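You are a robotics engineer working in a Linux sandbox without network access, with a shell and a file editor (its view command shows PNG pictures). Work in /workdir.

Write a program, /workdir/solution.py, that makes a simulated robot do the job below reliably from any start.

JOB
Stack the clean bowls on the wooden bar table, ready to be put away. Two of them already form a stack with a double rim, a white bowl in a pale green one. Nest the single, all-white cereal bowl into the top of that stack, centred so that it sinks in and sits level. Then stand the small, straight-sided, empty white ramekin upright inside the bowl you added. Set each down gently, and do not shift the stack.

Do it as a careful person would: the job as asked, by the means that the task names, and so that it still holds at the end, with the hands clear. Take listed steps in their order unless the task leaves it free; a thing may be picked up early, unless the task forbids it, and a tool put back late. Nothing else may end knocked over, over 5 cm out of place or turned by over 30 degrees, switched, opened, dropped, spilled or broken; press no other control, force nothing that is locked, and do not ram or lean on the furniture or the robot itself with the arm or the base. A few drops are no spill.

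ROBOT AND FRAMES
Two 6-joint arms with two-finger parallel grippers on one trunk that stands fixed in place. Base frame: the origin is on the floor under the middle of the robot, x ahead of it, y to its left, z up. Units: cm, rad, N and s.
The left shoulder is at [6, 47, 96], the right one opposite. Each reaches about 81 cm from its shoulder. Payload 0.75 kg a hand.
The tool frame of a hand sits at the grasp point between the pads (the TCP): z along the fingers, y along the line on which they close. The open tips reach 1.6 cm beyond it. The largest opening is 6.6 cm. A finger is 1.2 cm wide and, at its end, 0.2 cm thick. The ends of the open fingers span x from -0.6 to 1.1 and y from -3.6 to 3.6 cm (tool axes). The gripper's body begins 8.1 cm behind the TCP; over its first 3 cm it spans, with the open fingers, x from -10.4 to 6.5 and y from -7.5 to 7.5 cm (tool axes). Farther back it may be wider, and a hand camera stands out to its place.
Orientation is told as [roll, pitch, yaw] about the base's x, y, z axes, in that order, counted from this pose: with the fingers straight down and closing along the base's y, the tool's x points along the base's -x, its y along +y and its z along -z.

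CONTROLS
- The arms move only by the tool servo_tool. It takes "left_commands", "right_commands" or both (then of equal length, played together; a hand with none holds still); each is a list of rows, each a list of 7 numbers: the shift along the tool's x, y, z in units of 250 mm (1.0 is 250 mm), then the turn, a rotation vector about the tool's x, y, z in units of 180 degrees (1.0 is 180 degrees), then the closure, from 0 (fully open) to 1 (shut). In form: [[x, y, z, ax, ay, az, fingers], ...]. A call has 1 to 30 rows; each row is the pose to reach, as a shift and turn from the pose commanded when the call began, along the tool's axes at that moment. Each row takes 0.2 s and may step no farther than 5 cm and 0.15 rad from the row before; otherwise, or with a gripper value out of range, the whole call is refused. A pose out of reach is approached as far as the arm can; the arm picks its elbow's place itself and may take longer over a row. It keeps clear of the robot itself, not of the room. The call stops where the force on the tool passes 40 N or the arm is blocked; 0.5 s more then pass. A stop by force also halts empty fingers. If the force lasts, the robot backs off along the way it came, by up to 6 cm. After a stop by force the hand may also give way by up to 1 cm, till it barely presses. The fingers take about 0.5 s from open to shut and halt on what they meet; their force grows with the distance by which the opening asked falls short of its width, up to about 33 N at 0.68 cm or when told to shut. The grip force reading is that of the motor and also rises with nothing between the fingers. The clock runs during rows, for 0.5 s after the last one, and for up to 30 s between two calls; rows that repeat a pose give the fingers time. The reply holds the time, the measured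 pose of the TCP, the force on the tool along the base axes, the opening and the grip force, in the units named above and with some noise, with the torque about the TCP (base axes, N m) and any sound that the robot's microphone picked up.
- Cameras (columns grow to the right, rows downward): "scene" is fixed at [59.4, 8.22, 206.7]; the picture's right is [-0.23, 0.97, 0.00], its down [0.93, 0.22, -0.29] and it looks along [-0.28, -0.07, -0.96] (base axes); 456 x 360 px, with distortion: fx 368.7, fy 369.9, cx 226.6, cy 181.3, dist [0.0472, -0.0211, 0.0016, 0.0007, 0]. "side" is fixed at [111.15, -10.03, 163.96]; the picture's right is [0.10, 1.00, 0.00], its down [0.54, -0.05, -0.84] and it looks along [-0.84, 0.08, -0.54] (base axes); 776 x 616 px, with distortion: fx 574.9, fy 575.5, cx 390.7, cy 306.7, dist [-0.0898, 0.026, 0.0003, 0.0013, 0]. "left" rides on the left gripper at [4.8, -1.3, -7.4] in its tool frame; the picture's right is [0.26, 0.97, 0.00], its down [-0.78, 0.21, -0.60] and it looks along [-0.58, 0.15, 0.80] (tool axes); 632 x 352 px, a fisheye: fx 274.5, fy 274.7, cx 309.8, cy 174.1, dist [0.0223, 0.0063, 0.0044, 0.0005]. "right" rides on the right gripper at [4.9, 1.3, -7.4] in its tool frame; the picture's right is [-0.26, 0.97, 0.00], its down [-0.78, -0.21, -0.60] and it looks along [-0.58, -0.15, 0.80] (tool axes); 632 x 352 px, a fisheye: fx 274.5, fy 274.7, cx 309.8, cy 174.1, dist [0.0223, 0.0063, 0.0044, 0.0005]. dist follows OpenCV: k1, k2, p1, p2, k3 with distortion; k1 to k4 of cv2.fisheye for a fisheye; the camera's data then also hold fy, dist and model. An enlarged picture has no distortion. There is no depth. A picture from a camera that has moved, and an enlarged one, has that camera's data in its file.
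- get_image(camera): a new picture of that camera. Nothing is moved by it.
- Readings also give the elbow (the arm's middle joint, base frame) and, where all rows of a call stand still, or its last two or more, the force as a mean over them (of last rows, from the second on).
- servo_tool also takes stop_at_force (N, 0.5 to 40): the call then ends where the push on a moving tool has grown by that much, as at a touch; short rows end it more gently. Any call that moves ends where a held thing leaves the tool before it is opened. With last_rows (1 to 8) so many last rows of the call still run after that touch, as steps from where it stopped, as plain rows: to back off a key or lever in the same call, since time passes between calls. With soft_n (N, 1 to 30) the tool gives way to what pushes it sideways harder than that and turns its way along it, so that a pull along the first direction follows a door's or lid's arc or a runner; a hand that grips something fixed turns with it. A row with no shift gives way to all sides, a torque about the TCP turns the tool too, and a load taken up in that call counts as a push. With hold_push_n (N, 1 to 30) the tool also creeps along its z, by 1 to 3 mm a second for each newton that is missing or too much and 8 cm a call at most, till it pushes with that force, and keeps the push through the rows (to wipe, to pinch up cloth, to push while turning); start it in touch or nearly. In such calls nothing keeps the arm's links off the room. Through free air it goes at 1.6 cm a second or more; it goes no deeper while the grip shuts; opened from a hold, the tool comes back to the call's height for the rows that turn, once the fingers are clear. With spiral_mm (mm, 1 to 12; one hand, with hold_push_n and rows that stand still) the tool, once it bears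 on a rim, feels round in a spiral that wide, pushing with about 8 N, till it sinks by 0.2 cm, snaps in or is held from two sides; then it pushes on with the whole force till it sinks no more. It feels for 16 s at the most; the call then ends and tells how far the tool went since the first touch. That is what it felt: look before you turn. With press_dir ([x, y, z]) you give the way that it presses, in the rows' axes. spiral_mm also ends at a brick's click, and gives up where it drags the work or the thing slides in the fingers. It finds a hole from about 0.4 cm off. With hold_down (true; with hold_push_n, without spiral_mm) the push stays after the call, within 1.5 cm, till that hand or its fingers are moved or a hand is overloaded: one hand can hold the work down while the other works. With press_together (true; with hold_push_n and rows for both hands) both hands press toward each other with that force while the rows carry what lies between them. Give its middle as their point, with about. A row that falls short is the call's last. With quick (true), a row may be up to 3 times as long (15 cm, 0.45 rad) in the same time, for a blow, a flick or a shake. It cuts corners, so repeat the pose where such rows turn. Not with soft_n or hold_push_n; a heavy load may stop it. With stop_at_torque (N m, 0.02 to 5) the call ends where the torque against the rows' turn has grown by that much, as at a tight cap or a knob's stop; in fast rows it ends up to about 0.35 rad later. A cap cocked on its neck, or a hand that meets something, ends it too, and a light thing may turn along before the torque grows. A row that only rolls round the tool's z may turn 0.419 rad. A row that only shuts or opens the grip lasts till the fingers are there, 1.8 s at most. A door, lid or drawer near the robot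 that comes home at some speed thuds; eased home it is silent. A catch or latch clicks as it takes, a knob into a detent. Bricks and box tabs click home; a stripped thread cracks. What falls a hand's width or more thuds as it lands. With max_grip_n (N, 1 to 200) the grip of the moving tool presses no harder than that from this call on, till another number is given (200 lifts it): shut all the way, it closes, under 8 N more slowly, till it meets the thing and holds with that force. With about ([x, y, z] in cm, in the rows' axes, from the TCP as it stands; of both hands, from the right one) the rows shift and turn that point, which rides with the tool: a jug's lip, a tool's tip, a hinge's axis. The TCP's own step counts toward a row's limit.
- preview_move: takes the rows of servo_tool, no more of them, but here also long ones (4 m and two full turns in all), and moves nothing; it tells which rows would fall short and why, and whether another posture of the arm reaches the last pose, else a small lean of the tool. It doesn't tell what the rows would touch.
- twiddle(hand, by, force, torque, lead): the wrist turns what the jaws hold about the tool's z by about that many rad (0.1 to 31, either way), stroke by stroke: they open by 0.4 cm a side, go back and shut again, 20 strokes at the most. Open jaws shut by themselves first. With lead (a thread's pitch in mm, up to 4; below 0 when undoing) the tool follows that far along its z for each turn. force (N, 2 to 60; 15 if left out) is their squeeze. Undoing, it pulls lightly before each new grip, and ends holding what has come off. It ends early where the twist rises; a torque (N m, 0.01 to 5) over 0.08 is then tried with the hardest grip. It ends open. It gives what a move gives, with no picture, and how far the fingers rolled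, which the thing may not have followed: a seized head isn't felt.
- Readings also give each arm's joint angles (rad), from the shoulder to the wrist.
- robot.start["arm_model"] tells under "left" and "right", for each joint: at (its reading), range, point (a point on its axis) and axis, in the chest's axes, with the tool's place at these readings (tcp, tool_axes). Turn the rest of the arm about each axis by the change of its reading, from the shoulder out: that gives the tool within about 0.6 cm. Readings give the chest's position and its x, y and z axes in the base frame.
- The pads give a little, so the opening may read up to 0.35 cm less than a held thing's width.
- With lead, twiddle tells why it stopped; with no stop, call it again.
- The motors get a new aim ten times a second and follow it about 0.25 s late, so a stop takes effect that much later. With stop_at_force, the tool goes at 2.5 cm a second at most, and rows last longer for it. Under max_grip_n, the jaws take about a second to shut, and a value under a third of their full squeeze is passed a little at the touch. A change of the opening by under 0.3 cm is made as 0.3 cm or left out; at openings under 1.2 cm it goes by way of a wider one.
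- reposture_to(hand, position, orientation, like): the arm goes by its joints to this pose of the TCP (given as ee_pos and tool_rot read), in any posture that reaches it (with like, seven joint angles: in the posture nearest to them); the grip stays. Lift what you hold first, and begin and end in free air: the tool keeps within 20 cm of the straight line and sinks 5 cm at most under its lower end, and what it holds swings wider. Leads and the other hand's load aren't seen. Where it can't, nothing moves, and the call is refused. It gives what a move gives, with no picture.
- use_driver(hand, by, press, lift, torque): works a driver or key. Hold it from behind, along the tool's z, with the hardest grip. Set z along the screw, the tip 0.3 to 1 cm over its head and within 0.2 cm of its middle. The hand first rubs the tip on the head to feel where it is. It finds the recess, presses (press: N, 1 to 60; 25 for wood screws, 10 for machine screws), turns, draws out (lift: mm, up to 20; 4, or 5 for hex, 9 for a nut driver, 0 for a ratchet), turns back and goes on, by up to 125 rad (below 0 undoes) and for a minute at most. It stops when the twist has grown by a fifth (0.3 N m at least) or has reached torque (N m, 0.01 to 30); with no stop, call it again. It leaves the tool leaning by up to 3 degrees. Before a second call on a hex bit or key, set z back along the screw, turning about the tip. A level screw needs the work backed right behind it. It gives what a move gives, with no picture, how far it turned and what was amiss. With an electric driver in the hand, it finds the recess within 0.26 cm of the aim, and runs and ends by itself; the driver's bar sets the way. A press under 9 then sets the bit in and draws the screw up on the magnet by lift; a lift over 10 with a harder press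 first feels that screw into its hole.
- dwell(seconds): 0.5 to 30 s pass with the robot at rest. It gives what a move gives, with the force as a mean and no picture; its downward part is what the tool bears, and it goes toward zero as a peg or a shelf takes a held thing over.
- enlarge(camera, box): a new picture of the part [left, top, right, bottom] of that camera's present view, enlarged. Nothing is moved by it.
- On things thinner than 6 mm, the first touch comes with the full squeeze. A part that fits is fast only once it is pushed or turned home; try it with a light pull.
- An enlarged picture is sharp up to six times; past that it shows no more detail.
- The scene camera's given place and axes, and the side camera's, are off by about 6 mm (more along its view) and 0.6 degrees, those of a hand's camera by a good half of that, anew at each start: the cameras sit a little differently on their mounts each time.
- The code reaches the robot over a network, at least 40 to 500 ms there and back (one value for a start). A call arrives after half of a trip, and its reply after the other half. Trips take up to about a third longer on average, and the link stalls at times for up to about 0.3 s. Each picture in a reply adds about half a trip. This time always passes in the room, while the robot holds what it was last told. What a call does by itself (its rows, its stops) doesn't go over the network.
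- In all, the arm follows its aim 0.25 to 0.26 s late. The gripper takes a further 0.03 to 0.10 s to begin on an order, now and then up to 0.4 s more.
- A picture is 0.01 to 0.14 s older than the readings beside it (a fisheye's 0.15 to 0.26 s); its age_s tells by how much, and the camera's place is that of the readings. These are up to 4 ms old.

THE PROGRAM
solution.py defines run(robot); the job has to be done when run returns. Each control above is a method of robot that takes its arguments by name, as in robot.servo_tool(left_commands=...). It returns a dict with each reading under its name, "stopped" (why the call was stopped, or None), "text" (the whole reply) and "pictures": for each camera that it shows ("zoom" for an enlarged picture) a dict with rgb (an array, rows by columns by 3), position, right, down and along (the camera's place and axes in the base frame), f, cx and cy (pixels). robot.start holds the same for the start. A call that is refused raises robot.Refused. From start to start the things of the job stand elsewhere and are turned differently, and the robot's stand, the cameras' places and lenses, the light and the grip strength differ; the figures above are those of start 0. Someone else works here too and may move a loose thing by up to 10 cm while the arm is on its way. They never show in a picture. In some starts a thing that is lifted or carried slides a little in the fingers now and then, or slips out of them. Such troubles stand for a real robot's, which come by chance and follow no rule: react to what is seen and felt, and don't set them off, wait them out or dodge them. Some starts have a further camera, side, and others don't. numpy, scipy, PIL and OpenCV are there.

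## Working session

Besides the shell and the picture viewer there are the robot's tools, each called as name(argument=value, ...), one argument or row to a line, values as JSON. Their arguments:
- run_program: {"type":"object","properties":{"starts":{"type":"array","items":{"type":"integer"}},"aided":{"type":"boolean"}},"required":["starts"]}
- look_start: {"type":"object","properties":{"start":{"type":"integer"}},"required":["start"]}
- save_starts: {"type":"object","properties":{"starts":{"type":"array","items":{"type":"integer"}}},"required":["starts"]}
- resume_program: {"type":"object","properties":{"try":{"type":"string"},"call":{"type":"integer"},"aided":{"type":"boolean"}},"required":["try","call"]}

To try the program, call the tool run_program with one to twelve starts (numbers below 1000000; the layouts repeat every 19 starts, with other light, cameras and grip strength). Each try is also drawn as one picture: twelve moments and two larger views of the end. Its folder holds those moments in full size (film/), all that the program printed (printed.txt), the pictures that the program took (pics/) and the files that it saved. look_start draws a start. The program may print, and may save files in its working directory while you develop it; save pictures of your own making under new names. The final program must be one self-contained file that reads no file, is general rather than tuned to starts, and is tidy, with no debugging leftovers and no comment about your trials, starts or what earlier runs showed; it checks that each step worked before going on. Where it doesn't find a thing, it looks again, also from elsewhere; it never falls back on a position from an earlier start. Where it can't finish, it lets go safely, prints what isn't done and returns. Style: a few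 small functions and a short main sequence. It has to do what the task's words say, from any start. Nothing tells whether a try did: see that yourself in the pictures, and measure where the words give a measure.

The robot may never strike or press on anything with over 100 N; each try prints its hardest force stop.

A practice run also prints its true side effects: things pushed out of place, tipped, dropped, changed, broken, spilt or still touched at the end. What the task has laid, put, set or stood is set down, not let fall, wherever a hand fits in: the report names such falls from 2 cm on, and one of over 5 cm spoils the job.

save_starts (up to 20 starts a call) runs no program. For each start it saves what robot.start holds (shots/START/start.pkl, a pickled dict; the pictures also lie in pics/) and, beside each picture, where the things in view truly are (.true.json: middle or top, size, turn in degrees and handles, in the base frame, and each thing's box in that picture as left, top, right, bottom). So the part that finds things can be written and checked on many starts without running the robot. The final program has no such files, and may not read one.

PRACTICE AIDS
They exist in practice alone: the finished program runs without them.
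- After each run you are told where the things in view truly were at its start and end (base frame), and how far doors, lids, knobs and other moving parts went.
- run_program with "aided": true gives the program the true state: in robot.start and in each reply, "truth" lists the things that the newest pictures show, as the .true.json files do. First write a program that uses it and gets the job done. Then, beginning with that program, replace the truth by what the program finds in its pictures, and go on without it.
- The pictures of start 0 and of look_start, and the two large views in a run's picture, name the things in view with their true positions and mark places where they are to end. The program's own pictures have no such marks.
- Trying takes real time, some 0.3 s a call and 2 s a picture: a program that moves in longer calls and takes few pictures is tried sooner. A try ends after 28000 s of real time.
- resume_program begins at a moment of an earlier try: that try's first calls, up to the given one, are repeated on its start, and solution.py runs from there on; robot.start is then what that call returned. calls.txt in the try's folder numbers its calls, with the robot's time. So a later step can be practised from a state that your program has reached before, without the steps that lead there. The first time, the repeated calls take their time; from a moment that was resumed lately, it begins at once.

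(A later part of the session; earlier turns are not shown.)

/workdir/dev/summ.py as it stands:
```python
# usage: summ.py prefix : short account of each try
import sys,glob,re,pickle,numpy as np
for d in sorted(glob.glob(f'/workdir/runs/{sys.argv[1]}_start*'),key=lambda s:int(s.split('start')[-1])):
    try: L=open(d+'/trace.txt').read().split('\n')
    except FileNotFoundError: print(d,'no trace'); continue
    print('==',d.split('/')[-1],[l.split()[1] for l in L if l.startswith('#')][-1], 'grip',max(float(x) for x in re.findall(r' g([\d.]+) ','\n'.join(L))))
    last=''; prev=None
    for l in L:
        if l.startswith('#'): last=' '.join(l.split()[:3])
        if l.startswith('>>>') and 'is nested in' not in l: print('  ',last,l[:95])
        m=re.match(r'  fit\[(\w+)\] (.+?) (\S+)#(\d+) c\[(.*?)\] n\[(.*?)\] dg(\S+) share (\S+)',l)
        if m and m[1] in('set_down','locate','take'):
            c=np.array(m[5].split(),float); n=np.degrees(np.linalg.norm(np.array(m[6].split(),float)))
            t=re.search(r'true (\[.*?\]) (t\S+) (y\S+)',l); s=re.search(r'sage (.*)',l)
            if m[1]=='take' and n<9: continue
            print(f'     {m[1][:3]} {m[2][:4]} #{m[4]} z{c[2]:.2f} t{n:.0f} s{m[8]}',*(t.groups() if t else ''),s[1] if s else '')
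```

```bash
cd /workdir/runs/013_start4; grep -v "outline\[\|search\|true_up" trace.txt | cut -c1-200 | sed -e 's/share \([0-9.]*\) \[\([^]]*\)\]/s\1/' | awk '/^#15 /,/^#111 /' | cut -c1-190
```

```text
#15 t18.7 pick n21 d[ -0.51 -54.67  -1.75] r77 p[30.7, -7.68, 116.93] F[-6.3, 21.5, -13.4] w6.6 g0.1 q6 2.339 
  fit[pick] bowl le#16 c[ 39.01 -14.2  107.01] n[0.03 0.1 ] dg1.6 s0.82 | true [40.0, -13.0, 103.1] t0 y90.0 err [-1.07 -1.52  0.83] 
#17 t21.5 pick n7 d[-0.98  2.69  6.33] r7 p[32.47, -9.74, 110.54] F[-10.1, 24.2, -11.3] w6.6 g0.0 q6 2.279 
  fit[pick] bowl le#18 c[ 39.29 -13.56 106.77] n[0.03 0.1 ] dg0.7 s0.66 | true [40.0, -13.0, 103.1] t0 y90.0 err [-0.79 -0.85  0.59] 
#19 t23.9 pick n5 d[-1.37  1.25  2.96] r3 p[33.52, -9.71, 107.61] F[0.5, -4.4, 6.2] w6.6 g0.0 q6 2.271 
  fit[pick] bowl le#20 c[ 39.5  -13.33 106.82] n[0.02 0.09] dg0.3 s0.55 | true [40.0, -13.0, 103.1] t0 y90.0 err [-0.57 -0.62  0.63] 
#21 t25.8 lower n3 d[-0.04  0.13  0.18] r0 p[33.53, -9.7, 107.37] F[0.7, -4.9, 6.1] w6.6 g0.1 q6 2.272 
#22 t27.1 lower n3 d[-0.04  0.12  0.18] r0 p[33.55, -9.72, 106.58] F[4.3, -10.4, 6.6] w6.6 g0.1 q6 2.272 
#23 t28.3 lower n3 d[-0.04  0.12  0.18] r0 p[33.58, -9.77, 106.47] F[1.8, -5.0, 6.1] w6.6 g0.0 q6 2.274 
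#24 t29.6 lower n3 d[-0.04  0.12  0.18] r0 p[33.58, -9.81, 105.98] F[3.7, -10.8, 7.3] w6.6 g0.0 q6 2.276 
  fit[pick] bowl le#25 c[ 39.51 -13.19 106.78] n[0.02 0.09] dg0.1 s0.52 | true [40.0, -13.0, 103.1] t0 y90.0 err [-0.55 -0.49  0.6 ] 
#26 t32.2 take n4 d[0. 0. 0.] r0 p[33.63, -9.77, 105.81] F[2.2, -6.6, 3.2] w0.34 g32.0 q6 2.276 
#27 t34.3 take n7 d[ 0.57 -1.68 -2.42] r3 p[33.69, -9.79, 107.53] F[-5.3, 14.7, -13.0] w0.34 g32.0 q6 2.276 
  fit[take] bowl sc,si,ri#30 c[ 40.1  -13.05 108.92] n[-0.14  0.13] dg1.0 s0.64 | true [40.3, -12.9, 105.8] t11 y92.0 err [ 0.23 -0.56  0.08] 
#31 t38.6 carry n11 d[-6.68 -4.72 -8.27] r27 p[37.69, -2.13, 114.73] F[-2.0, 2.2, -12.2] w0.34 g32.5 q6 1.543 
  fit[carry] bowl sc,si,ri#34 c[ 41.55  -7.69 115.93] n[-0.06  0.17] dg0.5 s0.41 | true [41.6, -7.6, 112.8] t10 y65.0 err [ 0.15 -0.61  0.08] 
#35 t43.3 carry n13 d[-9.53  6.24 -7.53] r16 p[41.36, 11.18, 115.4] F[17.2, -15.8, 8.5] w0.34 g32.1 q6 1.55 
  fit[carry] bowl sc,si,ri#38 c[ 46.12   6.16 115.48] n[-0.    0.02] dg0.3 s0.46 | true [46.1, 6.7, 112.4] t1 y77.0 err [ 0.03 -0.61 -0.02] 
  fit[carry] stack sc,si,ri#41 c[ 46.07   6.34 107.07] n[0.02 0.  ] dg0.1 s0.32 | true [46.0, 7.0, 104.0] t0 y90.0 err [ 0.02 -0.66 -0.03] 
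#42 t47.8 centre n5 d[-0.53  1.52  2.66] r1 p[41.38, 11.46, 112.25] F[16.6, -15.4, 8.0] w0.34 g31.8 q6 1.539 
  fit[centre] bowl sc,si,ri#45 c[ 46.21   6.41 112.25] n[ 0.01 -0.01] dg0.1 s0.51 | true [46.1, 7.1, 109.1] t1 y77.0 err [ 0.09 -0.67  0.06] 
#46 t50.5 centre n4 d[-0.16  0.92  1.83] r1 p[41.18, 11.41, 110.36] F[17.5, -13.9, 5.5] w0.34 g32.2 q6 1.532 
  fit[centre] bowl sc,si,ri#49 c[ 45.93   6.3  110.38] n[-0.01 -0.01] dg0.1 s0.54 | true [45.9, 7.0, 107.2] t1 y77.0 err [ 0.07 -0.67  0.08] 
#50 t53.0 centre n3 d[-0.13 -0.07  0.01] r0 p[41.16, 11.43, 110.37] F[11.0, -11.6, 3.0] w0.34 g31.7 q6 1.527 
  fit[centre] bowl sc,si,ri#53 c[ 45.95   6.32 110.42] n[-0.   -0.01] dg0.1 s0.49 | true [45.9, 7.0, 107.3] t1 y77.0 err [ 0.05 -0.65  0.02] 
#54 t55.5 lower n3 d[-0.03  0.09  0.2 ] r0 p[41.22, 11.42, 110.25] F[14.7, -13.2, 5.3] w0.34 g31.9 q6 1.522 
#55 t56.8 lower n3 d[-0.03  0.09  0.2 ] r0 p[41.25, 11.42, 110.04] F[15.5, -14.2, 5.1] w0.34 g31.2 q6 1.517 
#56 t58.1 lower n3 d[-0.03  0.09  0.2 ] r0 p[41.26, 11.4, 109.89] F[15.7, -13.4, 5.9] w0.34 g31.9 q6 1.517 
#57 t59.3 lower n3 d[-0.03  0.09  0.2 ] r0 p[41.28, 11.42, 109.81] F[13.9, -14.5, 5.8] w0.34 g31.9 q6 1.515 
#58 t60.6 lower n3 d[-0.03  0.09  0.2 ] r0 p[41.29, 11.41, 109.62] F[14.7, -13.2, 5.8] w0.34 g32.1 q6 1.515 
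#59 t61.9 lower n3 d[-0.03  0.09  0.2 ] r0 p[41.33, 11.36, 109.38] F[12.7, -12.2, 5.6] w0.34 g32.0 q6 1.511 
#60 t63.1 lower n3 d[-0.03  0.09  0.2 ] r0 p[41.33, 11.4, 109.1] F[14.6, -12.5, 5.4] w0.34 g32.0 q6 1.511 
#61 t64.4 lower n3 d[-0.03  0.09  0.2 ] r0 p[41.29, 11.47, 108.87] F[15.5, -14.7, 6.1] w0.34 g32.1 q6 1.51 
#62 t65.7 lower n3 d[-0.03  0.09  0.2 ] r0 p[41.29, 11.47, 108.87] F[12.7, -10.4, 4.1] w0.34 g32.1 q6 1.51 
#63 t67.0 lower n3 d[-0.03  0.1   0.2 ] r0 p[41.31, 11.46, 108.83] F[14.6, -12.4, 7.5] w0.34 g32.4 q6 1.51 
#64 t68.2 lower n3 d[-0.03  0.1   0.2 ] r0 p[41.3, 11.47, 108.83] F[14.3, -10.2, 8.0] w0.34 g32.2 q6 1.51 
#65 t69.5 lower n3 d[-0.03  0.1   0.19] r0 p[41.31, 11.46, 108.82] F[13.0, -9.7, 8.7] w0.34 g32.0 q6 1.51 
#66 t70.8 lower n3 d[ 0.03 -0.11 -0.22] r0 p[41.3, 11.46, 108.82] F[3.1, -2.3, -3.6] w0.34 g32.4 q6 1.51 
  fit[set_down] bowl sc,si,ri#69 c[ 46.08   6.32 109.07] n[-0.03  0.01] dg0.0 s0.52 | true [46.1, 6.9, 105.9] t1 y77.0 err [ 0.06 -0.61  0.07] sage [46.0, 7.0, 104.1] y90.0
#70 t73.1 let_go n1 d[0. 0. 0.] r0 p[41.31, 11.42, 108.91] F[6.0, -5.6, 1.0] w0.82 g0.0 q6 1.506 
#71 t74.4 creep n3 d[ 0.  -0.  -0.6] r0 p[41.24, 11.5, 108.92] F[6.7, -7.9, -4.1] w0.82 g0.0 q6 1.504 
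#72 t75.7 creep n3 d[ 0.   -0.07 -0.6 ] r0 p[41.06, 11.73, 108.97] F[3.4, -4.4, -9.5] w0.85 g0.0 q6 1.504 
#73 t76.9 creep n3 d[ 0.03 -0.29 -0.52] r0 p[40.98, 11.86, 109.65] F[-0.6, -0.4, -9.6] w0.92 g0.7 q6 1.504 
#74 t77.8 let_go n1 d[0. 0. 0.] r0 p[41.02, 11.85, 110.07] F[-1.1, -0.6, -7.9] w1.81 g0.0 q6 1.503 
  fit[set_down] bowl sc,si,ri#77 c[ 45.59   6.74 109.06] n[ 0.02 -0.05] dg0.6 s0.54 | true [45.5, 7.5, 105.9] t3 y76.0 err [ 0.03 -0.61  0.06] sage [45.5, 7.3, 104.1] y89.0
#78 t81.1 take n4 d[0. 0. 0.] r0 p[41.02, 11.95, 110.14] F[7.9, -8.0, 1.2] w0.34 g32.6 q6 1.504 
#79 t83.2 take n7 d[ 0.38 -1.32 -2.67] r0 p[40.75, 12.21, 113.68] F[-9.4, 7.3, -12.8] w0.34 g31.5 q6 1.52 
  fit[take] bowl sc,si,ri#82 c[ 45.71   6.75 113.2 ] n[-0.02  0.  ] dg0.8 s0.56 | true [45.7, 7.4, 110.1] t1 y76.0 err [ 0.05 -0.66 -0.  ] 
#83 t86.4 centre n4 d[ 1.5  -0.14  1.23] r13 p[39.94, 10.72, 113.64] F[-7.0, 8.3, -7.4] w0.34 g31.9 q6 1.831 
  fit[centre] bowl sc,si,ri#86 c[ 46.04   6.55 113.16] n[-0.02 -0.  ] dg0.1 s0.53 | true [46.0, 7.2, 110.0] t1 y89.0 err [ 0.1  -0.65  0.06] 
#87 t89.5 centre n5 d[-0.27  1.12  2.54] r1 p[39.91, 10.25, 110.73] F[2.2, -2.7, 5.3] w0.34 g31.4 q6 1.824 
  fit[centre] bowl sc,si,ri#90 c[ 45.98   6.   110.14] n[0.01 0.  ] dg0.0 s0.64 | true [45.8, 6.7, 107.0] t0 y89.0 err [ 0.16 -0.7   0.04] 
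#91 t92.0 centre n3 d[-0.34  0.08 -0.1 ] r0 p[40.1, 10.57, 110.23] F[5.5, -7.2, 5.7] w0.34 g31.8 q6 1.815 
  fit[centre] bowl sc,si,ri#94 c[ 46.18   6.34 109.59] n[ 0.01 -0.01] dg0.0 s0.63 | true [46.0, 7.0, 106.5] t1 y89.0 err [ 0.14 -0.65 -0.01] 
#95 t94.7 lower n3 d[-0.03  0.09  0.2 ] r0 p[40.14, 10.58, 109.99] F[5.8, -7.1, 5.4] w0.34 g32.0 q6 1.815 
#96 t96.0 lower n3 d[-0.03  0.09  0.2 ] r0 p[40.18, 10.58, 109.77] F[5.1, -6.9, 4.6] w0.34 g32.3 q6 1.813 
#97 t97.3 lower n3 d[-0.03  0.09  0.2 ] r0 p[40.21, 10.58, 109.72] F[4.5, -5.7, 4.6] w0.34 g31.7 q6 1.812 
#98 t98.6 lower n3 d[-0.03  0.09  0.2 ] r0 p[40.19, 10.53, 109.58] F[4.7, -5.8, 5.8] w0.34 g32.0 q6 1.81 
#99 t99.8 lower n3 d[-0.03  0.09  0.2 ] r0 p[40.24, 10.52, 109.38] F[6.4, -6.5, 7.1] w0.34 g31.9 q6 1.808 
#100 t101.1 lower n3 d[-0.03  0.09  0.2 ] r0 p[40.23, 10.51, 109.14] F[6.2, -8.1, 8.5] w0.34 g31.5 q6 1.806 
#101 t102.3 lower n3 d[-0.03  0.09  0.2 ] r0 p[40.25, 10.49, 109.04] F[6.6, -8.4, 9.7] w0.34 g31.5 q6 1.806 
#102 t103.6 lower n3 d[ 0.04 -0.11 -0.22] r0 p[40.23, 10.49, 109.03] F[3.6, -5.0, 3.4] w0.34 g31.8 q6 1.806 
  fit[set_down] bowl sc,si,ri#105 c[ 46.26   6.23 108.63] n[-0.02  0.02] dg0.2 s0.62 | true [46.2, 6.8, 105.5] t2 y89.0 err [ 0.12 -0.63  0.03] sage [46.0, 7.0, 104.1] y89.0
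#106 t106.2 let_go n1 d[0. 0. 0.] r0 p[40.29, 10.47, 109.09] F[3.2, -3.3, -0.3] w0.84 g0.0 q6 1.812 
#107 t107.3 let_go n1 d[0. 0. 0.] r0 p[40.36, 10.46, 109.24] F[0.2, 0.6, -4.7] w1.78 g0.0 q6 1.812 
  fit[set_down] bowl sc,si,ri#110 c[ 45.91   6.6  108.63] n[-0.01  0.02] dg0.5 s0.59 | true [45.8, 7.2, 105.5] t2 y89.0 err [ 0.15 -0.67  0.03] sage [45.7, 7.3, 104.1] y88.0
#111 t110.1 take n4 d[0. 0. 0.] r0 p[40.15, 10.54, 109.02] F[7.3, -8.0, 4.9] w0.34 g32.1 q6 1.813 
```

```bash
cd /workdir/runs/013_start4; grep -v "outline\[\|search\|true_up" trace.txt | cut -c1-200 | sed -e 's/share \([0-9.]*\) \[\([^]]*\)\]/s\1/' | awk '/^#26[0-9] /,/^#296 /' | cut -c1-190; echo; grep -v "outline\[\|search\|true_up" ../013_start13/trace.txt | sed -e 's/share \([0-9.]*\) \[\([^]]*\)\]/s\1/' | awk '/^#9[6-9] /,/^#104 /' | cut -c1-190
```

```text
#266 t266.9 centre n4 d[-1.01 -0.51  1.73] r3 p[42.31, 5.99, 112.59] F[-7.4, 5.1, -3.7] w0.3 g32.0 q6 2.539 
  fit[centre] ramekin sc,si,ri#269 c[ 46.39   6.27 112.82] n[-0.05  0.05] dg0.1 s0.29 | true [46.4, 6.8, 110.7] t3 y-154.0 err [ 0.08 -0.64  0.  ] 
#270 t270.1 centre n4 d[-1.12  0.25  1.91] r4 p[42.2, 6.14, 110.51] F[2.3, -1.8, 3.8] w0.3 g31.9 q6 2.536 
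  fit[centre] ramekin sc,si,ri#273 c[ 46.25   6.34 110.7 ] n[0.01 0.01] dg0.1 s0.29 | true [46.1, 7.0, 108.5] t2 y-155.0 err [ 0.14 -0.67  0.08] 
#274 t273.2 lower n3 d[-0.09 -0.    0.2 ] r0 p[42.17, 6.16, 110.03] F[-1.7, 1.7, 0.9] w0.3 g32.4 q6 2.532 
#275 t274.5 lower n3 d[-0.09 -0.01  0.2 ] r0 p[42.19, 6.12, 109.27] F[9.2, -7.4, 7.4] w0.3 g32.2 q6 2.529 
#276 t275.7 lower n3 d[-0.09 -0.01  0.2 ] r0 p[42.24, 6.11, 108.91] F[4.7, -6.0, 4.5] w0.3 g31.7 q6 2.525 
#277 t277.0 lower n3 d[-0.09 -0.01  0.2 ] r0 p[42.25, 6.12, 108.9] F[-0.3, 0.5, -0.1] w0.3 g31.7 q6 2.525 
#278 t278.3 lower n3 d[-0.09 -0.01  0.2 ] r0 p[42.35, 6.05, 108.87] F[6.3, -5.8, 6.8] w0.3 g32.4 q6 2.525 
#279 t279.6 lower n3 d[ 0.1   0.01 -0.23] r0 p[42.35, 6.05, 108.85] F[-4.5, 3.7, -3.8] w0.3 g32.3 q6 2.525 
  fit[set_down] ramekin sc,si,ri#282 c[ 46.46   6.2  109.08] n[ 0.04 -0.02] dg0.1 s0.32 | true [46.3, 6.9, 106.8] t3 y-155.0 err [ 0.08 -0.66  0.16] sage [46.1, 7.0, 104.1] y89.0
#283 t282.3 let_go n1 d[0. 0. 0.] r0 p[42.33, 5.96, 108.52] F[-6.1, 4.9, -6.9] w0.81 g0.1 q6 2.524 
#284 t283.6 creep n3 d[ 0.  -0.  -0.6] r0 p[42.2, 6.14, 109.01] F[-9.5, 7.7, -9.9] w0.79 g0.1 q6 2.524 
#285 t284.9 creep n3 d[-0.01 -0.11 -0.27] r0 p[42.28, 6.37, 109.39] F[-6.5, 4.7, -6.7] w0.79 g0.1 q6 2.524 
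#286 t286.0 let_go n1 d[0. 0. 0.] r0 p[42.24, 6.36, 109.67] F[-11.8, 9.7, -10.4] w1.8 g0.1 q6 2.524 
  fit[set_down] ramekin sc,si,ri#289 c[ 46.16   6.31 107.75] n[-0.08 -0.01] dg1.4 s0.43 | true [46.2, 7.0, 105.5] t4 y-155.0 err [ 0.12 -0.67  0.14] sage [46.1, 7.0, 104.1] y90.0
#290 t288.7 withdraw n1 d[0. 0. 0.] r0 p[42.28, 6.37, 109.72] F[-9.5, 8.1, -6.5] w1.8 g0.1 q6 2.524 
#291 t290.0 creep n3 d[-0.   0.  -0.6] r0 p[42.26, 6.62, 110.26] F[-7.6, 6.2, -6.7] w1.8 g0.0 q6 2.524 
#292 t291.2 creep n3 d[ 0.01  0.   -0.6 ] r0 p[42.19, 6.86, 110.71] F[-11.3, 8.6, -11.2] w1.8 g0.0 q6 2.524 
#293 t292.5 creep n3 d[ 0.07 -0.04 -0.39] r1 p[42.24, 6.97, 111.3] F[0.9, -0.9, 2.0] w1.8 g0.0 q6 2.527 
#294 t294.4 withdraw n6 d[-0.   0.  -3.5] r3 p[42.53, 8.13, 113.33] F[16.3, -15.6, 9.2] w1.8 g0.2 q6 2.512 
#295 t296.2 withdraw n6 d[-3.63  4.45 -7.95] r0 p[36.91, 14.1, 119.44] F[13.8, -13.3, 11.0] w1.8 g0.1 q6 2.506 
#296 t297.5 withdraw n1 d[0. 0. 0.] r0 p[36.73, 14.28, 119.41] F[16.1, -13.6, 13.7] w6.58 g0.0 q6 2.506 

#97 t118.0 take n4 d[0. 0. 0.] r0 p[27.21, 5.12, 103.93] F[-6.2, 8.4, -0.1] w0.66 g33.6 q6 2.431 
#98 t120.1 take n7 d[ 1.17  0.03 -2.76] r0 p[27.2, 5.13, 106.63] F[-7.5, 10.6, -8.0] w0.64 g33.0 q6 2.459 
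  fit[take] ramekin sc,si,ri#101 c[ 33.28   4.59 106.69] n[0.   0.01] dg2.1 s0.45 | true [31.1, 4.5, 104.7] t1 y-175.0 err [ 2.18  0.08 -0.13] 
#102 t124.7 carry n9 d[ 3.27  0.14 -7.17] r2 p[27.24, 4.98, 112.66] F[5.1, -8.9, 8.2] w0.0 g25.3 q6 2.543 stopped in row 6 (left hand): the held thing left the tool; the commanded pose is no
>>> Looking again: a move was stopped: stopped in row 6 (left hand): the held thing left the tool; the commanded pose is now the measured one.
#103 t126.3 withdraw n1 d[0. 0. 0.] r0 p[27.2, 4.96, 112.65] F[1.4, -3.0, 2.4] w1.81 g0.0 q6 2.543 
#104 t127.6 creep n3 d[-0.  -0.  -0.6] r0 p[27.11, 5.23, 112.88] F[-5.5, 8.0, -10.2] w1.81 g0.1 q6 2.543 
```

```bash
cd /workdir/dev; wc -l vision.py motion.py wrap.py summ.py; cat vision.py
```

```text
  209 vision.py
  379 motion.py
   65 wrap.py
   16 summ.py
  669 total
"""Nest the single cereal bowl in the stack of two, then stand the ramekin inside it.

Every vessel is located by fitting a circle of known size to its rim. The left hand works and
steers its grasps by its own camera; the right hand's camera and the fixed ones guide the
setting down. Lengths are in cm, angles in rad, places in the base frame.
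"""
from collections import namedtuple
from contextlib import suppress

import cv2
import numpy as np
from scipy.optimize import least_squares
from scipy.spatial.transform import Rotation

UP = np.array([0.0, 0.0, 1.0])
TABLE = 100.0

# edges: radii of the rim's edges, negative where the brighter side is the outer one.
Vessel = namedtuple("Vessel", "name edges height")
BOWL = Vessel("bowl", (7.35,), 6.2)
STACK = Vessel("stack", (7.35, 6.98), 7.1)
PILE = Vessel("stack of three", (7.35,), 8.2)
RAMEKIN = Vessel("ramekin", (4.29, -3.87), 4.25)
Rim = namedtuple("Rim", "centre normal")

# What each vessel goes into, and how far its rim then lies above that one's.
SEATS = {BOWL: (STACK, 1.0), RAMEKIN: (PILE, -0.45)}

# The fingers pinch the wall at this radius, sloping with it and leaning along it. They reach
# deep for carrying; beside a nested vessel there is room for a shallow grip only.
Grip = namedtuple("Grip", "radius slope lean most_swing")
GRIPS = {BOWL: Grip(7.2, np.radians(25), 0.0, 60), RAMEKIN: Grip(4.08, 0.0, np.radians(22), 20)}
DEEP, SHALLOW = 2.3, 1.5

OPEN = 6.6    # the fingers' widest opening
HAND = 20.0   # from the wrist to the grasp point
REACH = 58.5  # the farthest from the shoulder that the wrist moves well
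HAND_CORNERS = np.array([[0.3, 3.6, 1.6], [0, 5.2, -2], [0, 6.8, -5], [-3, 7.5, -8.1], [3, 7.5, -8.1],
                         [-10.4, 2.2, -8.1], [6.5, 2.5, -7.4]])

# From here the right hand's camera looks down on the table, clear of the left arm.
POST, POST_TURN = np.array([29.0, -20.0, 141.0]), [0.66, 1.01, -1.22]

# Corners of an open finger's outline in the tool frame, as the hand's camera sees it.
FINGER = np.array([[-0.73, 3.36, -1.4], [-0.18, 3.36, 1.6], [0.8, 3.36, 1.6],
                   [0.8, 3.56, 1.6], [1.46, 4.67, -1.4]])


class Trouble(Exception):
    """A step didn't work."""


# ---------------------------------------------------------------- geometry

def unit(v):
    return v / np.linalg.norm(v, axis=-1, keepdims=True)


def turn(rotvec):
    return Rotation.from_rotvec(rotvec).as_matrix()


def orientation(roll_pitch_yaw):
    """The tool's axes as columns."""
    return Rotation.from_euler("xyz", roll_pitch_yaw).as_matrix() * [-1, 1, -1]


def turn_between(a, b):
    """The smallest rotation that takes direction a to direction b."""
    return Rotation.align_vectors([b], [a])[0].as_matrix()


def tilt(rim):
    return np.arccos(np.clip(rim.normal[2], -1, 1))


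def gap(a, b):
    """Distance between two places, seen from above."""
    return np.linalg.norm((a - b)[:2])


# ---------------------------------------------------------------- seeing

class View:
    """A picture with its camera. An outline is an array of short strokes (pairs of points)
    that run with the brighter side on their left."""

    def __init__(self, picture):
        self.lens = picture
        self.position = np.array(picture["position"], float)
        self.axes = np.array([picture[k] for k in ("right", "down", "along")], float)
        self.grey = picture["rgb"].astype(np.float32) @ np.float32([0.25, 0.25, 0.5])

    def pixels(self, points):
        x, y, z = np.moveaxis((points - self.position) @ self.axes.T, -1, 0)
        k, r = self.lens.get("dist"), np.hypot(x, y) + 1e-9
        if self.lens.get("model") == "fisheye":
            angle = np.arctan2(r, z)
            stretch = angle * np.polyval([*k[::-1], 1], angle ** 2) / r
            x, y = x * stretch, y * stretch
        else:
            x, y = x / np.maximum(z, 1), y / np.maximum(z, 1)
            if k is not None:
                r2 = np.minimum(x * x + y * y, 1.5)
                stretch = 1 + k[0] * r2 + k[1] * r2 ** 2 + 2 * (k[2] * y + k[3] * x)
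                x, y = x * stretch + k[3] * r2, y * stretch + k[2] * r2
        f = self.lens["f"]
        return np.stack([f * x + self.lens["cx"], self.lens.get("fy", f) * y + self.lens["cy"]], -1)

    def scale(self, point):
        """Pixels per cm at that point."""
        return self.lens["f"] / np.linalg.norm(point - self.position)

    def trace(self, outline):
        """The strokes' pixels, their directions toward the brighter side, and their lengths."""
        ends = self.pixels(outline)
        along = ends[..., 1, :] - ends[..., 0, :] + 1e-9
        return ends[..., 0, :], unit(along)[..., ::-1] * [1, -1], np.linalg.norm(along, axis=-1)

    def contrast(self, pixels, bright, blur):
        """The step in brightness at these pixels, toward bright and across it."""
        soft = cv2.GaussianBlur(self.grey, (0, 0), blur)
        slope = np.dstack(np.gradient(soft)[::-1]) * 2.5 * blur
        step = cv2.remap(slope, pixels.astype(np.float32), None, cv2.INTER_CUBIC)
        return (step * bright).sum(-1), (step[..., ::-1] * bright * [1, -1]).sum(-1)

    def match(self, outlines, blur, faint=10):
        """How well each outline lies on edges, from 0 to 1."""
        pixels, bright, length = self.trace(outlines)
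        step, across = self.contrast(pixels, bright, max(blur, 0.8))
        clear = np.maximum(step - abs(across), 0) / (np.hypot(step, across) + faint)
        return np.average(clear, -1, np.sqrt(length))

    def edges(self, outline, reach):
        """The edge beside each stroke: its pixel, its direction and whether there is one."""
        pixels, bright, _ = self.trace(outline)
        line = pixels[:, None] + np.linspace(-reach, reach, 41)[:, None] * bright[:, None]
        step, across = self.contrast(line, bright[:, None], 1.0)
        peak = np.arange(len(line)), step.argmax(1)
        there = (peak[1] % 40 > 0) & (step[peak] > 4) & (step[peak] > 2 * abs(across[peak]))
        return line[peak], bright, there


def fit_outline(views, outline, origin, shift, spin=(0, 0, 0)):
    """Move an outline onto the views' edges, by up to about shift along each axis and spin
    about each axis through origin. Gives the shift, the turn and the share that fits."""
    limit = np.r_[np.ones(3) * shift, spin] + 1e-6
    middle, lever = outline.mean((0, 1)), np.linalg.norm(outline - origin, axis=-1).mean()

    def placed(moves, strokes):
        points = (strokes.reshape(-1, 3) - origin) @ turn(moves[:, 3:]).transpose(0, 2, 1)
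        return (points + origin + moves[:, None, :3]).reshape(len(moves), -1, 2, 3)

    random = np.random.default_rng(0)
    moves = random.uniform(-limit, limit, (4000, 6))
    blur = np.clip(max(shift, max(spin) * lever) / 6, 0.12, 0.8)
    while blur > 0.03:
        outlines = placed(moves, outline[::3])
        score = np.mean([v.match(outlines, blur * v.scale(middle)) for v in views], 0)
        best = moves[np.argsort(0.01 * ((moves / limit) ** 2).sum(1) - score)[:30]]
        step = np.minimum(limit / 2, blur / np.repeat([1, lever], 3))
        moves = np.vstack([best, best.repeat(40, 0) + random.normal(0, step, (1200, 6))])
        blur *= 0.7

    def misses(move):
        strokes = placed(move[None], outline)[0]
        return np.concatenate([((v.pixels(strokes[:, 0]) - pixel) * bright).sum(1)[there]
                               for v, (pixel, bright, there) in zip(views, found)])

    move = best[0]
    for reach in (3, 3, 2.5, 2, 2, 2):
        found = [v.edges(placed(move[None], outline)[0], reach) for v in views]
        weight = 1 / np.hypot(1, misses(move) * 3 / reach)
        move = least_squares(lambda m: np.r_[weight * misses(m), m / limit], move, x_scale=limit).x
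    share = (abs(misses(move)) < 1.2).sum() / (len(outline) * len(views))
    return move[:3], turn(move[3:]), share


def rim_outline(edges, count=120):
    angle = np.linspace(0, 2 * np.pi, count, endpoint=False)[:, None]
    rings = [(abs(r), angle + [0, np.sign(r) * 0.002]) for r in edges]
    return np.vstack([r * np.stack([np.cos(a), np.sin(a), 0 * a], -1) for r, a in rings])


def fit_rim(views, vessel, guess, shift, lean):
    """The vessel's rim near the guess, and the share of it that the views bear out."""
    outline = guess.centre + rim_outline(vessel.edges) @ turn_between(UP, guess.normal).T
    moved, turned, share = fit_outline(views, outline, guess.centre, shift, (lean, lean, 0))
    return Rim(guess.centre + moved, turned @ guess.normal), share


def finger_outline():
    strokes = np.array([[a + t * (b - a), a + (t + 0.01) * (b - a)]
                        for a, b in (FINGER[[0, 1]], FINGER[[1, 2]], FINGER[[3, 4]])
                        for t in np.linspace(0.15, 0.85, 21)])
    return np.vstack([strokes, strokes[:, ::-1] * [1, -1, 1]])


def circles(view, vessel, count):
    """The likeliest places of such a rim on the table before the robot."""
    grid = np.mgrid[18:76:0.5, -40:46:0.5].reshape(2, -1).T
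    places = np.c_[grid, np.full(len(grid), TABLE + vessel.height)]
    outlines = places[:, None, None] + rim_outline(vessel.edges[:1], 36)
    score = view.match(outlines, 0.3 * view.scale(places.mean(0)), faint=30)
    best = []
    for _ in range(count):
        best.append(places[score.argmax()])
        score[np.linalg.norm(places - best[-1], axis=1) < vessel.edges[0]] = -1
    return best
```

```bash
cd /workdir/dev; cat motion.py
```

```text
class Lookout:
    """A camera that stands still, and the correction to its given pose."""

    def __init__(self, robot, camera, doubt):
        self.robot, self.camera, self.doubt = robot, camera, doubt
        self.offset, self.turned = np.zeros(3), np.eye(3)
        self.whole = None

    def trued(self, picture):
        view = View(picture)
        view.position, view.axes = view.position + self.offset, view.axes @ self.turned
        return view

    def look(self):
        self.whole = self.robot.get_image(camera=self.camera)["pictures"][self.camera]
        return self.trued(self.whole)

    def close_up(self, centre, radius):
        view = self.trued(self.whole)
        size = np.array(view.grey.shape[::-1])
        half = min(radius * view.scale(centre), size.min() / 2)
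        middle = np.clip(view.pixels(centre), half, size - half)
        box = np.r_[middle - half, middle + half].round().astype(int).tolist()
        return self.trued(self.robot.enlarge(camera=self.camera, box=box)["pictures"]["zoom"])

    def true_up(self, rims):
        """Make this camera agree with the known rims, and exactly so at the stack."""
        view = self.look()
        outline = np.vstack([rim.centre + rim_outline(v.edges[:1]) for v, rim in rims.items()])
        moved, self.turned, _ = fit_outline([view], outline, view.position, 2.5, [self.doubt] * 3)
        self.offset = -moved @ self.turned
        stack = rims[STACK]
        seen, share = fit_rim([self.close_up(stack.centre, 10)], STACK, stack, 1.2, 0)
        miss, ray = stack.centre - seen.centre, unit(stack.centre - view.position)
        self.offset += miss - (miss @ ray) * ray
        return share > 0.4


class Watch:
    """Keeps track of the vessels' rims with the fixed cameras and that of the resting hand."""

    def __init__(self, robot, arm):
        self.lookouts = [Lookout(robot, camera, 0) for camera in ("scene", "side")
                         if camera in robot.start["pictures"]]
        self.rims = {}
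        with suppress(Trouble):
            self.survey()
        arm.move(POST, orientation(POST_TURN))
        self.lookouts.append(Lookout(robot, arm.side, 0.13))
        self.survey()
        self.lookouts = [lookout for lookout in self.lookouts if lookout.true_up(self.rims)]
        if not self.lookouts:
            raise Trouble("no camera has a clear view of the stack")

    def survey(self):
        for vessel in (STACK, BOWL, RAMEKIN):
            if vessel not in self.rims:
                place = self.search(vessel).centre
                self.rims[vessel] = Rim(np.r_[place[:2], TABLE + vessel.height], UP)

    def search(self, vessel):
        """Look for the vessel all over the table, with one camera after another."""
        others = [rim for other, rim in self.rims.items() if other.height > vessel.height]
        for lookout in self.lookouts:
            for place in circles(lookout.look(), vessel, 4):
                if all(gap(place, rim.centre) > 9 for rim in others):
                    view = lookout.close_up(place, vessel.edges[0] + 3)
                    rim, share = fit_rim([view], vessel, Rim(place, UP), 2.0, 0.02)
                    if share > 0.6:
                        return rim
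        raise Trouble(f"the {vessel.name} is not to be seen")

    def sees(self, vessel, guess, shift=1.2, lean=0.08):
        """Whether the vessel is near the guess; if so, its rim is noted."""
        radius = vessel.edges[0] + shift + 1.5
        views = [lookout.close_up(guess.centre, radius) for lookout in self.lookouts]
        rim, share = fit_rim(views, vessel, guess, shift, lean)
        if share > 0.25:
            self.rims[vessel] = rim
        return share > 0.25

    def seat(self, vessel):
        """Where the middle of the vessel's rim is to end."""
        base, height = SEATS[vessel]
        return self.rims[base].centre + height * UP

    def locate(self, vessel):
        """Find the vessel anew, in its seat or else on the table."""
        seat = self.seat(vessel)
        if not self.sees(vessel, Rim(seat + UP, UP), 2.0, 0.25) or self.rims[vessel].centre[2] < seat[2] - 0.6:
            self.rims[vessel] = self.search(vessel)

    def seated(self, vessel, rise, degrees):
        rim, seat = self.rims[vessel], self.seat(vessel)
        return gap(rim.centre, seat) < 1.2 and rim.centre[2] - seat[2] < rise and np.degrees(tilt(rim)) < degrees


# ---------------------------------------------------------------- moving

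class Arm:
    def __init__(self, robot, side):
        self.robot, self.side = robot, side
        self.shoulder = np.add(robot.start["chest position"], robot.start["arm_model"][side]["point"][1])
        self.closure, self.held, self.depth = 0.0, None, DEEP
        self.read(robot.start)
        self.home = self.source = self.position, self.axes
        camera = View(robot.start["pictures"][side])
        self.eye, self.gaze = (camera.position - self.position) @ self.axes, camera.axes @ self.axes
        self.trust = 0.6

    def read(self, reply):
        self.position = np.array(reply[self.side + "_ee_pos"], float)
        self.axes = orientation(reply[self.side + "_tool_rot"])
        self.width, self.force = reply[self.side + "_width"], reply[self.side + "_ft_force"]

    def play(self, rows):
        try:
            reply = self.robot.servo_tool(**{self.side + "_commands": np.array(rows).tolist()})
        except self.robot.Refused as refusal:
            raise Trouble(f"a move was refused: {refusal}") from refusal
        self.read(reply)
        if reply["stopped"]:
            raise Trouble(f"a move was stopped: {reply['stopped']}")

    def within_reach(self, position, axes):
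        """The axes, leant toward the shoulder as far as it takes to get to the position."""
        hinge = unit(np.cross(UP, self.shoulder - position))
        for angle in np.arange(0, 0.9, 0.01):
            leant = turn(hinge * angle) @ axes
            if np.linalg.norm(position - HAND * leant[:, 2] - self.shoulder) < REACH:
                break
        return leant

    def move(self, position, axes=None, pace=3.0):
        """Go straight to the pose, by about pace a row, easing in and out."""
        axes = self.within_reach(position, self.axes if axes is None else axes)
        shift = (position - self.position) @ self.axes
        spin = Rotation.from_matrix(self.axes.T @ axes).as_rotvec()
        count = min(29, 2 + int(max(np.linalg.norm(shift) / pace, np.linalg.norm(spin) / 0.11)))
        parts = np.r_[1:count + 1, count] / count
        parts -= np.sin(2 * np.pi * parts) / 20
        self.play([[*shift * part / 25, *spin * part / np.pi, self.closure] for part in parts])

    def creep(self, shift):
        """Go a short way in small steps, each making up for what the joints' friction withheld."""
        goal = self.position + shift
        for _ in range(10):
            left = np.linalg.norm(goal - self.position)
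            if left < 0.25:
                return
            self.move(self.position + (goal - self.position) * min(1, 0.6 / left))

    def jaws(self, *widths):
        closures = 1 - np.array(widths) / OPEN
        self.closure = closures[-1]
        self.play([[0] * 6 + [closure] for closure in closures])

    def holding(self):
        return self.closure == 1 and self.width > 0.15

    def view(self):
        """A picture from the hand's camera, whose place is trued on the open fingers."""
        view = View(self.robot.get_image(camera=self.side)["pictures"][self.side])
        view.position, view.axes = self.position + self.axes @ self.eye, self.gaze @ self.axes.T
        fingers = self.position + finger_outline() @ self.axes.T
        shift, _, share = fit_outline([view], fingers, self.position, 1.3)
        if share > self.trust:
            self.eye, self.trust = self.eye - shift @ self.axes, share
            view.position -= shift
        return view

    def lower(self, depth):
        """Sink in small steps by that depth, or till the hand or its load bears on something."""
        start, friction = self.position[2], -np.inf
        for _ in range(20):
            height = self.position[2]
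            if start - height > depth - 0.1:
                return
            self.move(self.position - 0.22 * UP)
            if start - self.position[2] < 0.6:
                friction = max(friction, self.force[2])
            if height - self.position[2] < 0.12 and self.force[2] > min(friction + 2.5, 20):
                break
        self.move(self.position + 0.25 * UP)


def grip_pose(arm, vessel, rim, swing):
    """The pose that takes the vessel by its wall, swung so far round from the handiest place."""
    grip = GRIPS[vessel]
    aside = 0.9 * np.arctan2(HAND * np.sin(grip.lean), grip.radius)
    out = turn(UP * (aside + swing)) @ unit((arm.shoulder - rim.centre) * [1, 1, 0])
    upright = turn_between(UP, rim.normal) @ np.column_stack([np.cross(UP, out), out, -UP])
    wall = upright @ turn([grip.slope, 0, 0])
    pinch = rim.centre + grip.radius * upright[:, 1] + arm.depth / 2 * np.cos(grip.lean) * wall[:, 2]
    axes = wall @ turn([0, grip.lean, 0])
    return pinch - axes @ [0.3, 0, 1.6 - arm.depth / 2], axes


def choose_swing(arm, vessel, rims):
    """The place on the rim that is easy to reach and keeps the hand off the other things."""
    def cost(swing):
        position, axes = grip_pose(arm, vessel, rims[vessel], swing)
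        leant = arm.within_reach(position, axes)
        corners = position + np.vstack([HAND_CORNERS, HAND_CORNERS * [1, -1, 1]]) @ leant.T
        room = min(max(gap(corner, rim.centre) - other.edges[0], corner[2] - rim.centre[2])
                   for corner in corners for other, rim in rims.items() if other is not vessel)
        room = min(room, corners[:, 2].min() - TABLE + 1)
        return 0.3 * abs(swing) + np.linalg.norm(leant - axes) + max(0, 2.5 - room)

    return min(np.radians(np.arange(-60, GRIPS[vessel].most_swing + 1, 10)), key=cost)


# ---------------------------------------------------------------- the job

def observe(arm, watch, vessel, shift=1.5, lean=0.1):
    """See where the held vessel is, and note how it sits in the hand."""
    guess = Rim(arm.position + arm.axes @ arm.held.centre, arm.axes @ arm.held.normal)
    if not arm.holding():
        raise Trouble(f"the {vessel.name} is not in the hand")
    if not (watch.sees(vessel, guess, shift, lean) or watch.sees(vessel, guess, 4, 0.4)):
        raise Trouble(f"the held {vessel.name} is not to be seen")
    rim = watch.rims[vessel]
    arm.held = Rim((rim.centre - arm.position) @ arm.axes, rim.normal @ arm.axes)
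    return rim


def take(arm, watch, vessel):
    """Shut the fingers on the wall between them and lift the vessel a little."""
    arm.jaws(*np.linspace(arm.width, 0, 4)[1:], 0)
    arm.source = arm.position, arm.axes
    arm.move(arm.position + 3 * UP, pace=0.7)
    observe(arm, watch, vessel, 3.5, 0.2)


def pick(arm, watch, vessel):
    """Steer the fingers over the vessel's wall by the hand's camera, and take it."""
    rim = watch.rims[vessel]
    nested = gap(rim.centre, watch.seat(vessel)) < 5
    arm.depth = SHALLOW if nested else DEEP
    swing = 0.0 if nested else choose_swing(arm, vessel, watch.rims)
    position, axes = grip_pose(arm, vessel, rim, swing)
    arm.move(position - 10 * axes[:, 2] * [1, 1, 0] + 12 * UP, axes)
    for step in range(9):
        rim, share = fit_rim([arm.view()], vessel, rim, *((1.8, 0.06) if step else (5, 0.15)))
        if share < 0.3:
            raise Trouble(f"the {vessel.name} is no longer where it was")
        position, axes = grip_pose(arm, vessel, rim, swing)
        height = (arm.position - position) @ rim.normal
        aside = gap(arm.position - height * rim.normal, position)
        if step == 1 and nested:
            arm.jaws(2.4)
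        if step == 0:
            arm.move(position + 4.5 * unit(rim.normal - axes[:, 2]), axes, pace=1.5)
        elif aside > 0.55 or not -0.6 < height < 2:
            arm.move(position + 1.3 * rim.normal, axes, pace=1.5)
        elif height > 0.3:
            arm.lower(height)
        else:
            arm.held = Rim((rim.centre - position) @ axes, rim.normal @ axes)
            return take(arm, watch, vessel)
    raise Trouble(f"the fingers could not be set on the {vessel.name}")


def bring(arm, vessel, goal, swing=0.0):
    """Move the held vessel so that its rim lies level round the goal."""
    _, axes = grip_pose(arm, vessel, Rim(goal, UP), swing)
    axes = turn_between(axes @ arm.held.normal, UP) @ axes
    arm.move(goal - axes @ arm.held.centre, axes, pace=1.3)


def carry(arm, watch, vessel):
    """Raise the vessel beside what it goes into, and bring it over that."""
    base = SEATS[vessel][0]
    for _ in range(3):
        over = watch.rims[base].centre + (vessel.height + 2.2) * UP
        away = (watch.rims[vessel].centre - over) * [1, 1, 0]
        bring(arm, vessel, over + unit(away) * min(np.linalg.norm(away), 15))
        observe(arm, watch, vessel, 2.5, 0.15)
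        bring(arm, vessel, over)
        observe(arm, watch, vessel, 2.5, 0.15)
        if watch.sees(base, watch.rims[base], 0.6, 0.01):
            return
        bring(arm, vessel, over + 15 * unit((arm.shoulder - over) * [1, 1, 0]))
        observe(arm, watch, vessel, 2.5, 0.15)
        watch.rims[base] = watch.search(base)
    raise Trouble(f"the {base.name} keeps eluding the cameras")


def centre(arm, watch, vessel, swing):
    """Hold the vessel level and centred, a little above its seat."""
    goal = watch.seat(vessel) + 2.2 * UP
    bring(arm, vessel, goal + 2 * UP, swing)
    for _ in range(7):
        rim = observe(arm, watch, vessel)
        miss = goal - rim.centre
        if abs(miss[2]) > 0.7 or tilt(rim) > 0.045:
            bring(arm, vessel, goal, swing)
        elif gap(goal, rim.centre) > 0.13:
            arm.move(arm.position + miss * [1, 1, 0])
        else:
            return
    if gap(goal, rim.centre) > 0.5:
        raise Trouble(f"the {vessel.name} could not be centred")


def let_go(arm):
    """Ease the grip, draw the fingers back to the top of the wall and open them there."""
    arm.jaws(arm.width + 0.45)
    arm.creep((SHALLOW - arm.depth) * arm.axes[:, 2])
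    arm.depth = SHALLOW
    arm.jaws(1.8)


def set_down(arm, watch, vessel):
    """Lower the vessel into its seat. While it sits high or askew, turn it a little and retry."""
    for swing in np.radians([0, 12, -12, -6, 6]):
        if not arm.holding():
            take(arm, watch, vessel)
        centre(arm, watch, vessel, swing)
        arm.lower(3.2)
        if observe(arm, watch, vessel).centre[2] < watch.seat(vessel)[2] + 1.5:
            let_go(arm)
            if watch.sees(vessel, watch.rims[vessel]) and watch.seated(vessel, 0.5, 6):
                return


def withdraw(arm):
    """Put back whatever is still held, let go, and take the hand home."""
    if arm.holding():
        position, axes = arm.source
        height = max(arm.position[2], TABLE + 16)
        for place in (np.r_[arm.position[:2], height], np.r_[position[:2], height], position + 2 * UP):
            with suppress(Trouble):
                arm.move(place, axes, pace=1.3)
        with suppress(Trouble):
            arm.lower(3.5)
    with suppress(Trouble):
        arm.jaws(max(1.8, min(arm.width, OPEN)))
        arm.creep(-1.5 * arm.axes[:, 2])
        arm.move(arm.position - 3.5 * arm.axes[:, 2], pace=1.0)
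    with suppress(Trouble):
        inward = 8 * unit((arm.shoulder - arm.position) * [1, 1, 0])
        arm.move(arm.position + inward + max(0, TABLE + 19 - arm.position[2]) * UP)
        arm.jaws(OPEN)
        arm.move(*arm.home)


def add(arm, watch, vessel):
    """Put the vessel in its seat, and see with the hand away that it sits there."""
    for _ in range(6):
        try:
            pick(arm, watch, vessel)
            carry(arm, watch, vessel)
            set_down(arm, watch, vessel)
        except Trouble as trouble:
            print(f"Looking again: {trouble}.")
        withdraw(arm)
        watch.locate(vessel)
        if watch.seated(vessel, 1.1, 8):
            return
    raise Trouble(f"the {vessel.name} could not be seated")


def run(robot):
    left, right = Arm(robot, "left"), Arm(robot, "right")
    to_do = [BOWL, RAMEKIN]
    try:
        watch = Watch(robot, right)
        add(left, watch, BOWL)
        to_do.remove(BOWL)
        watch.rims = {PILE: watch.rims[BOWL], RAMEKIN: watch.rims[RAMEKIN]}
        add(left, watch, RAMEKIN)
        print("The bowl is nested in the stack, and the ramekin stands in it.")
    except Trouble as trouble:
        print(f"Not put in place: the {' and the '.join(v.name for v in to_do)}; {trouble}.")
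    with suppress(Trouble):
        right.move(*right.home)
```

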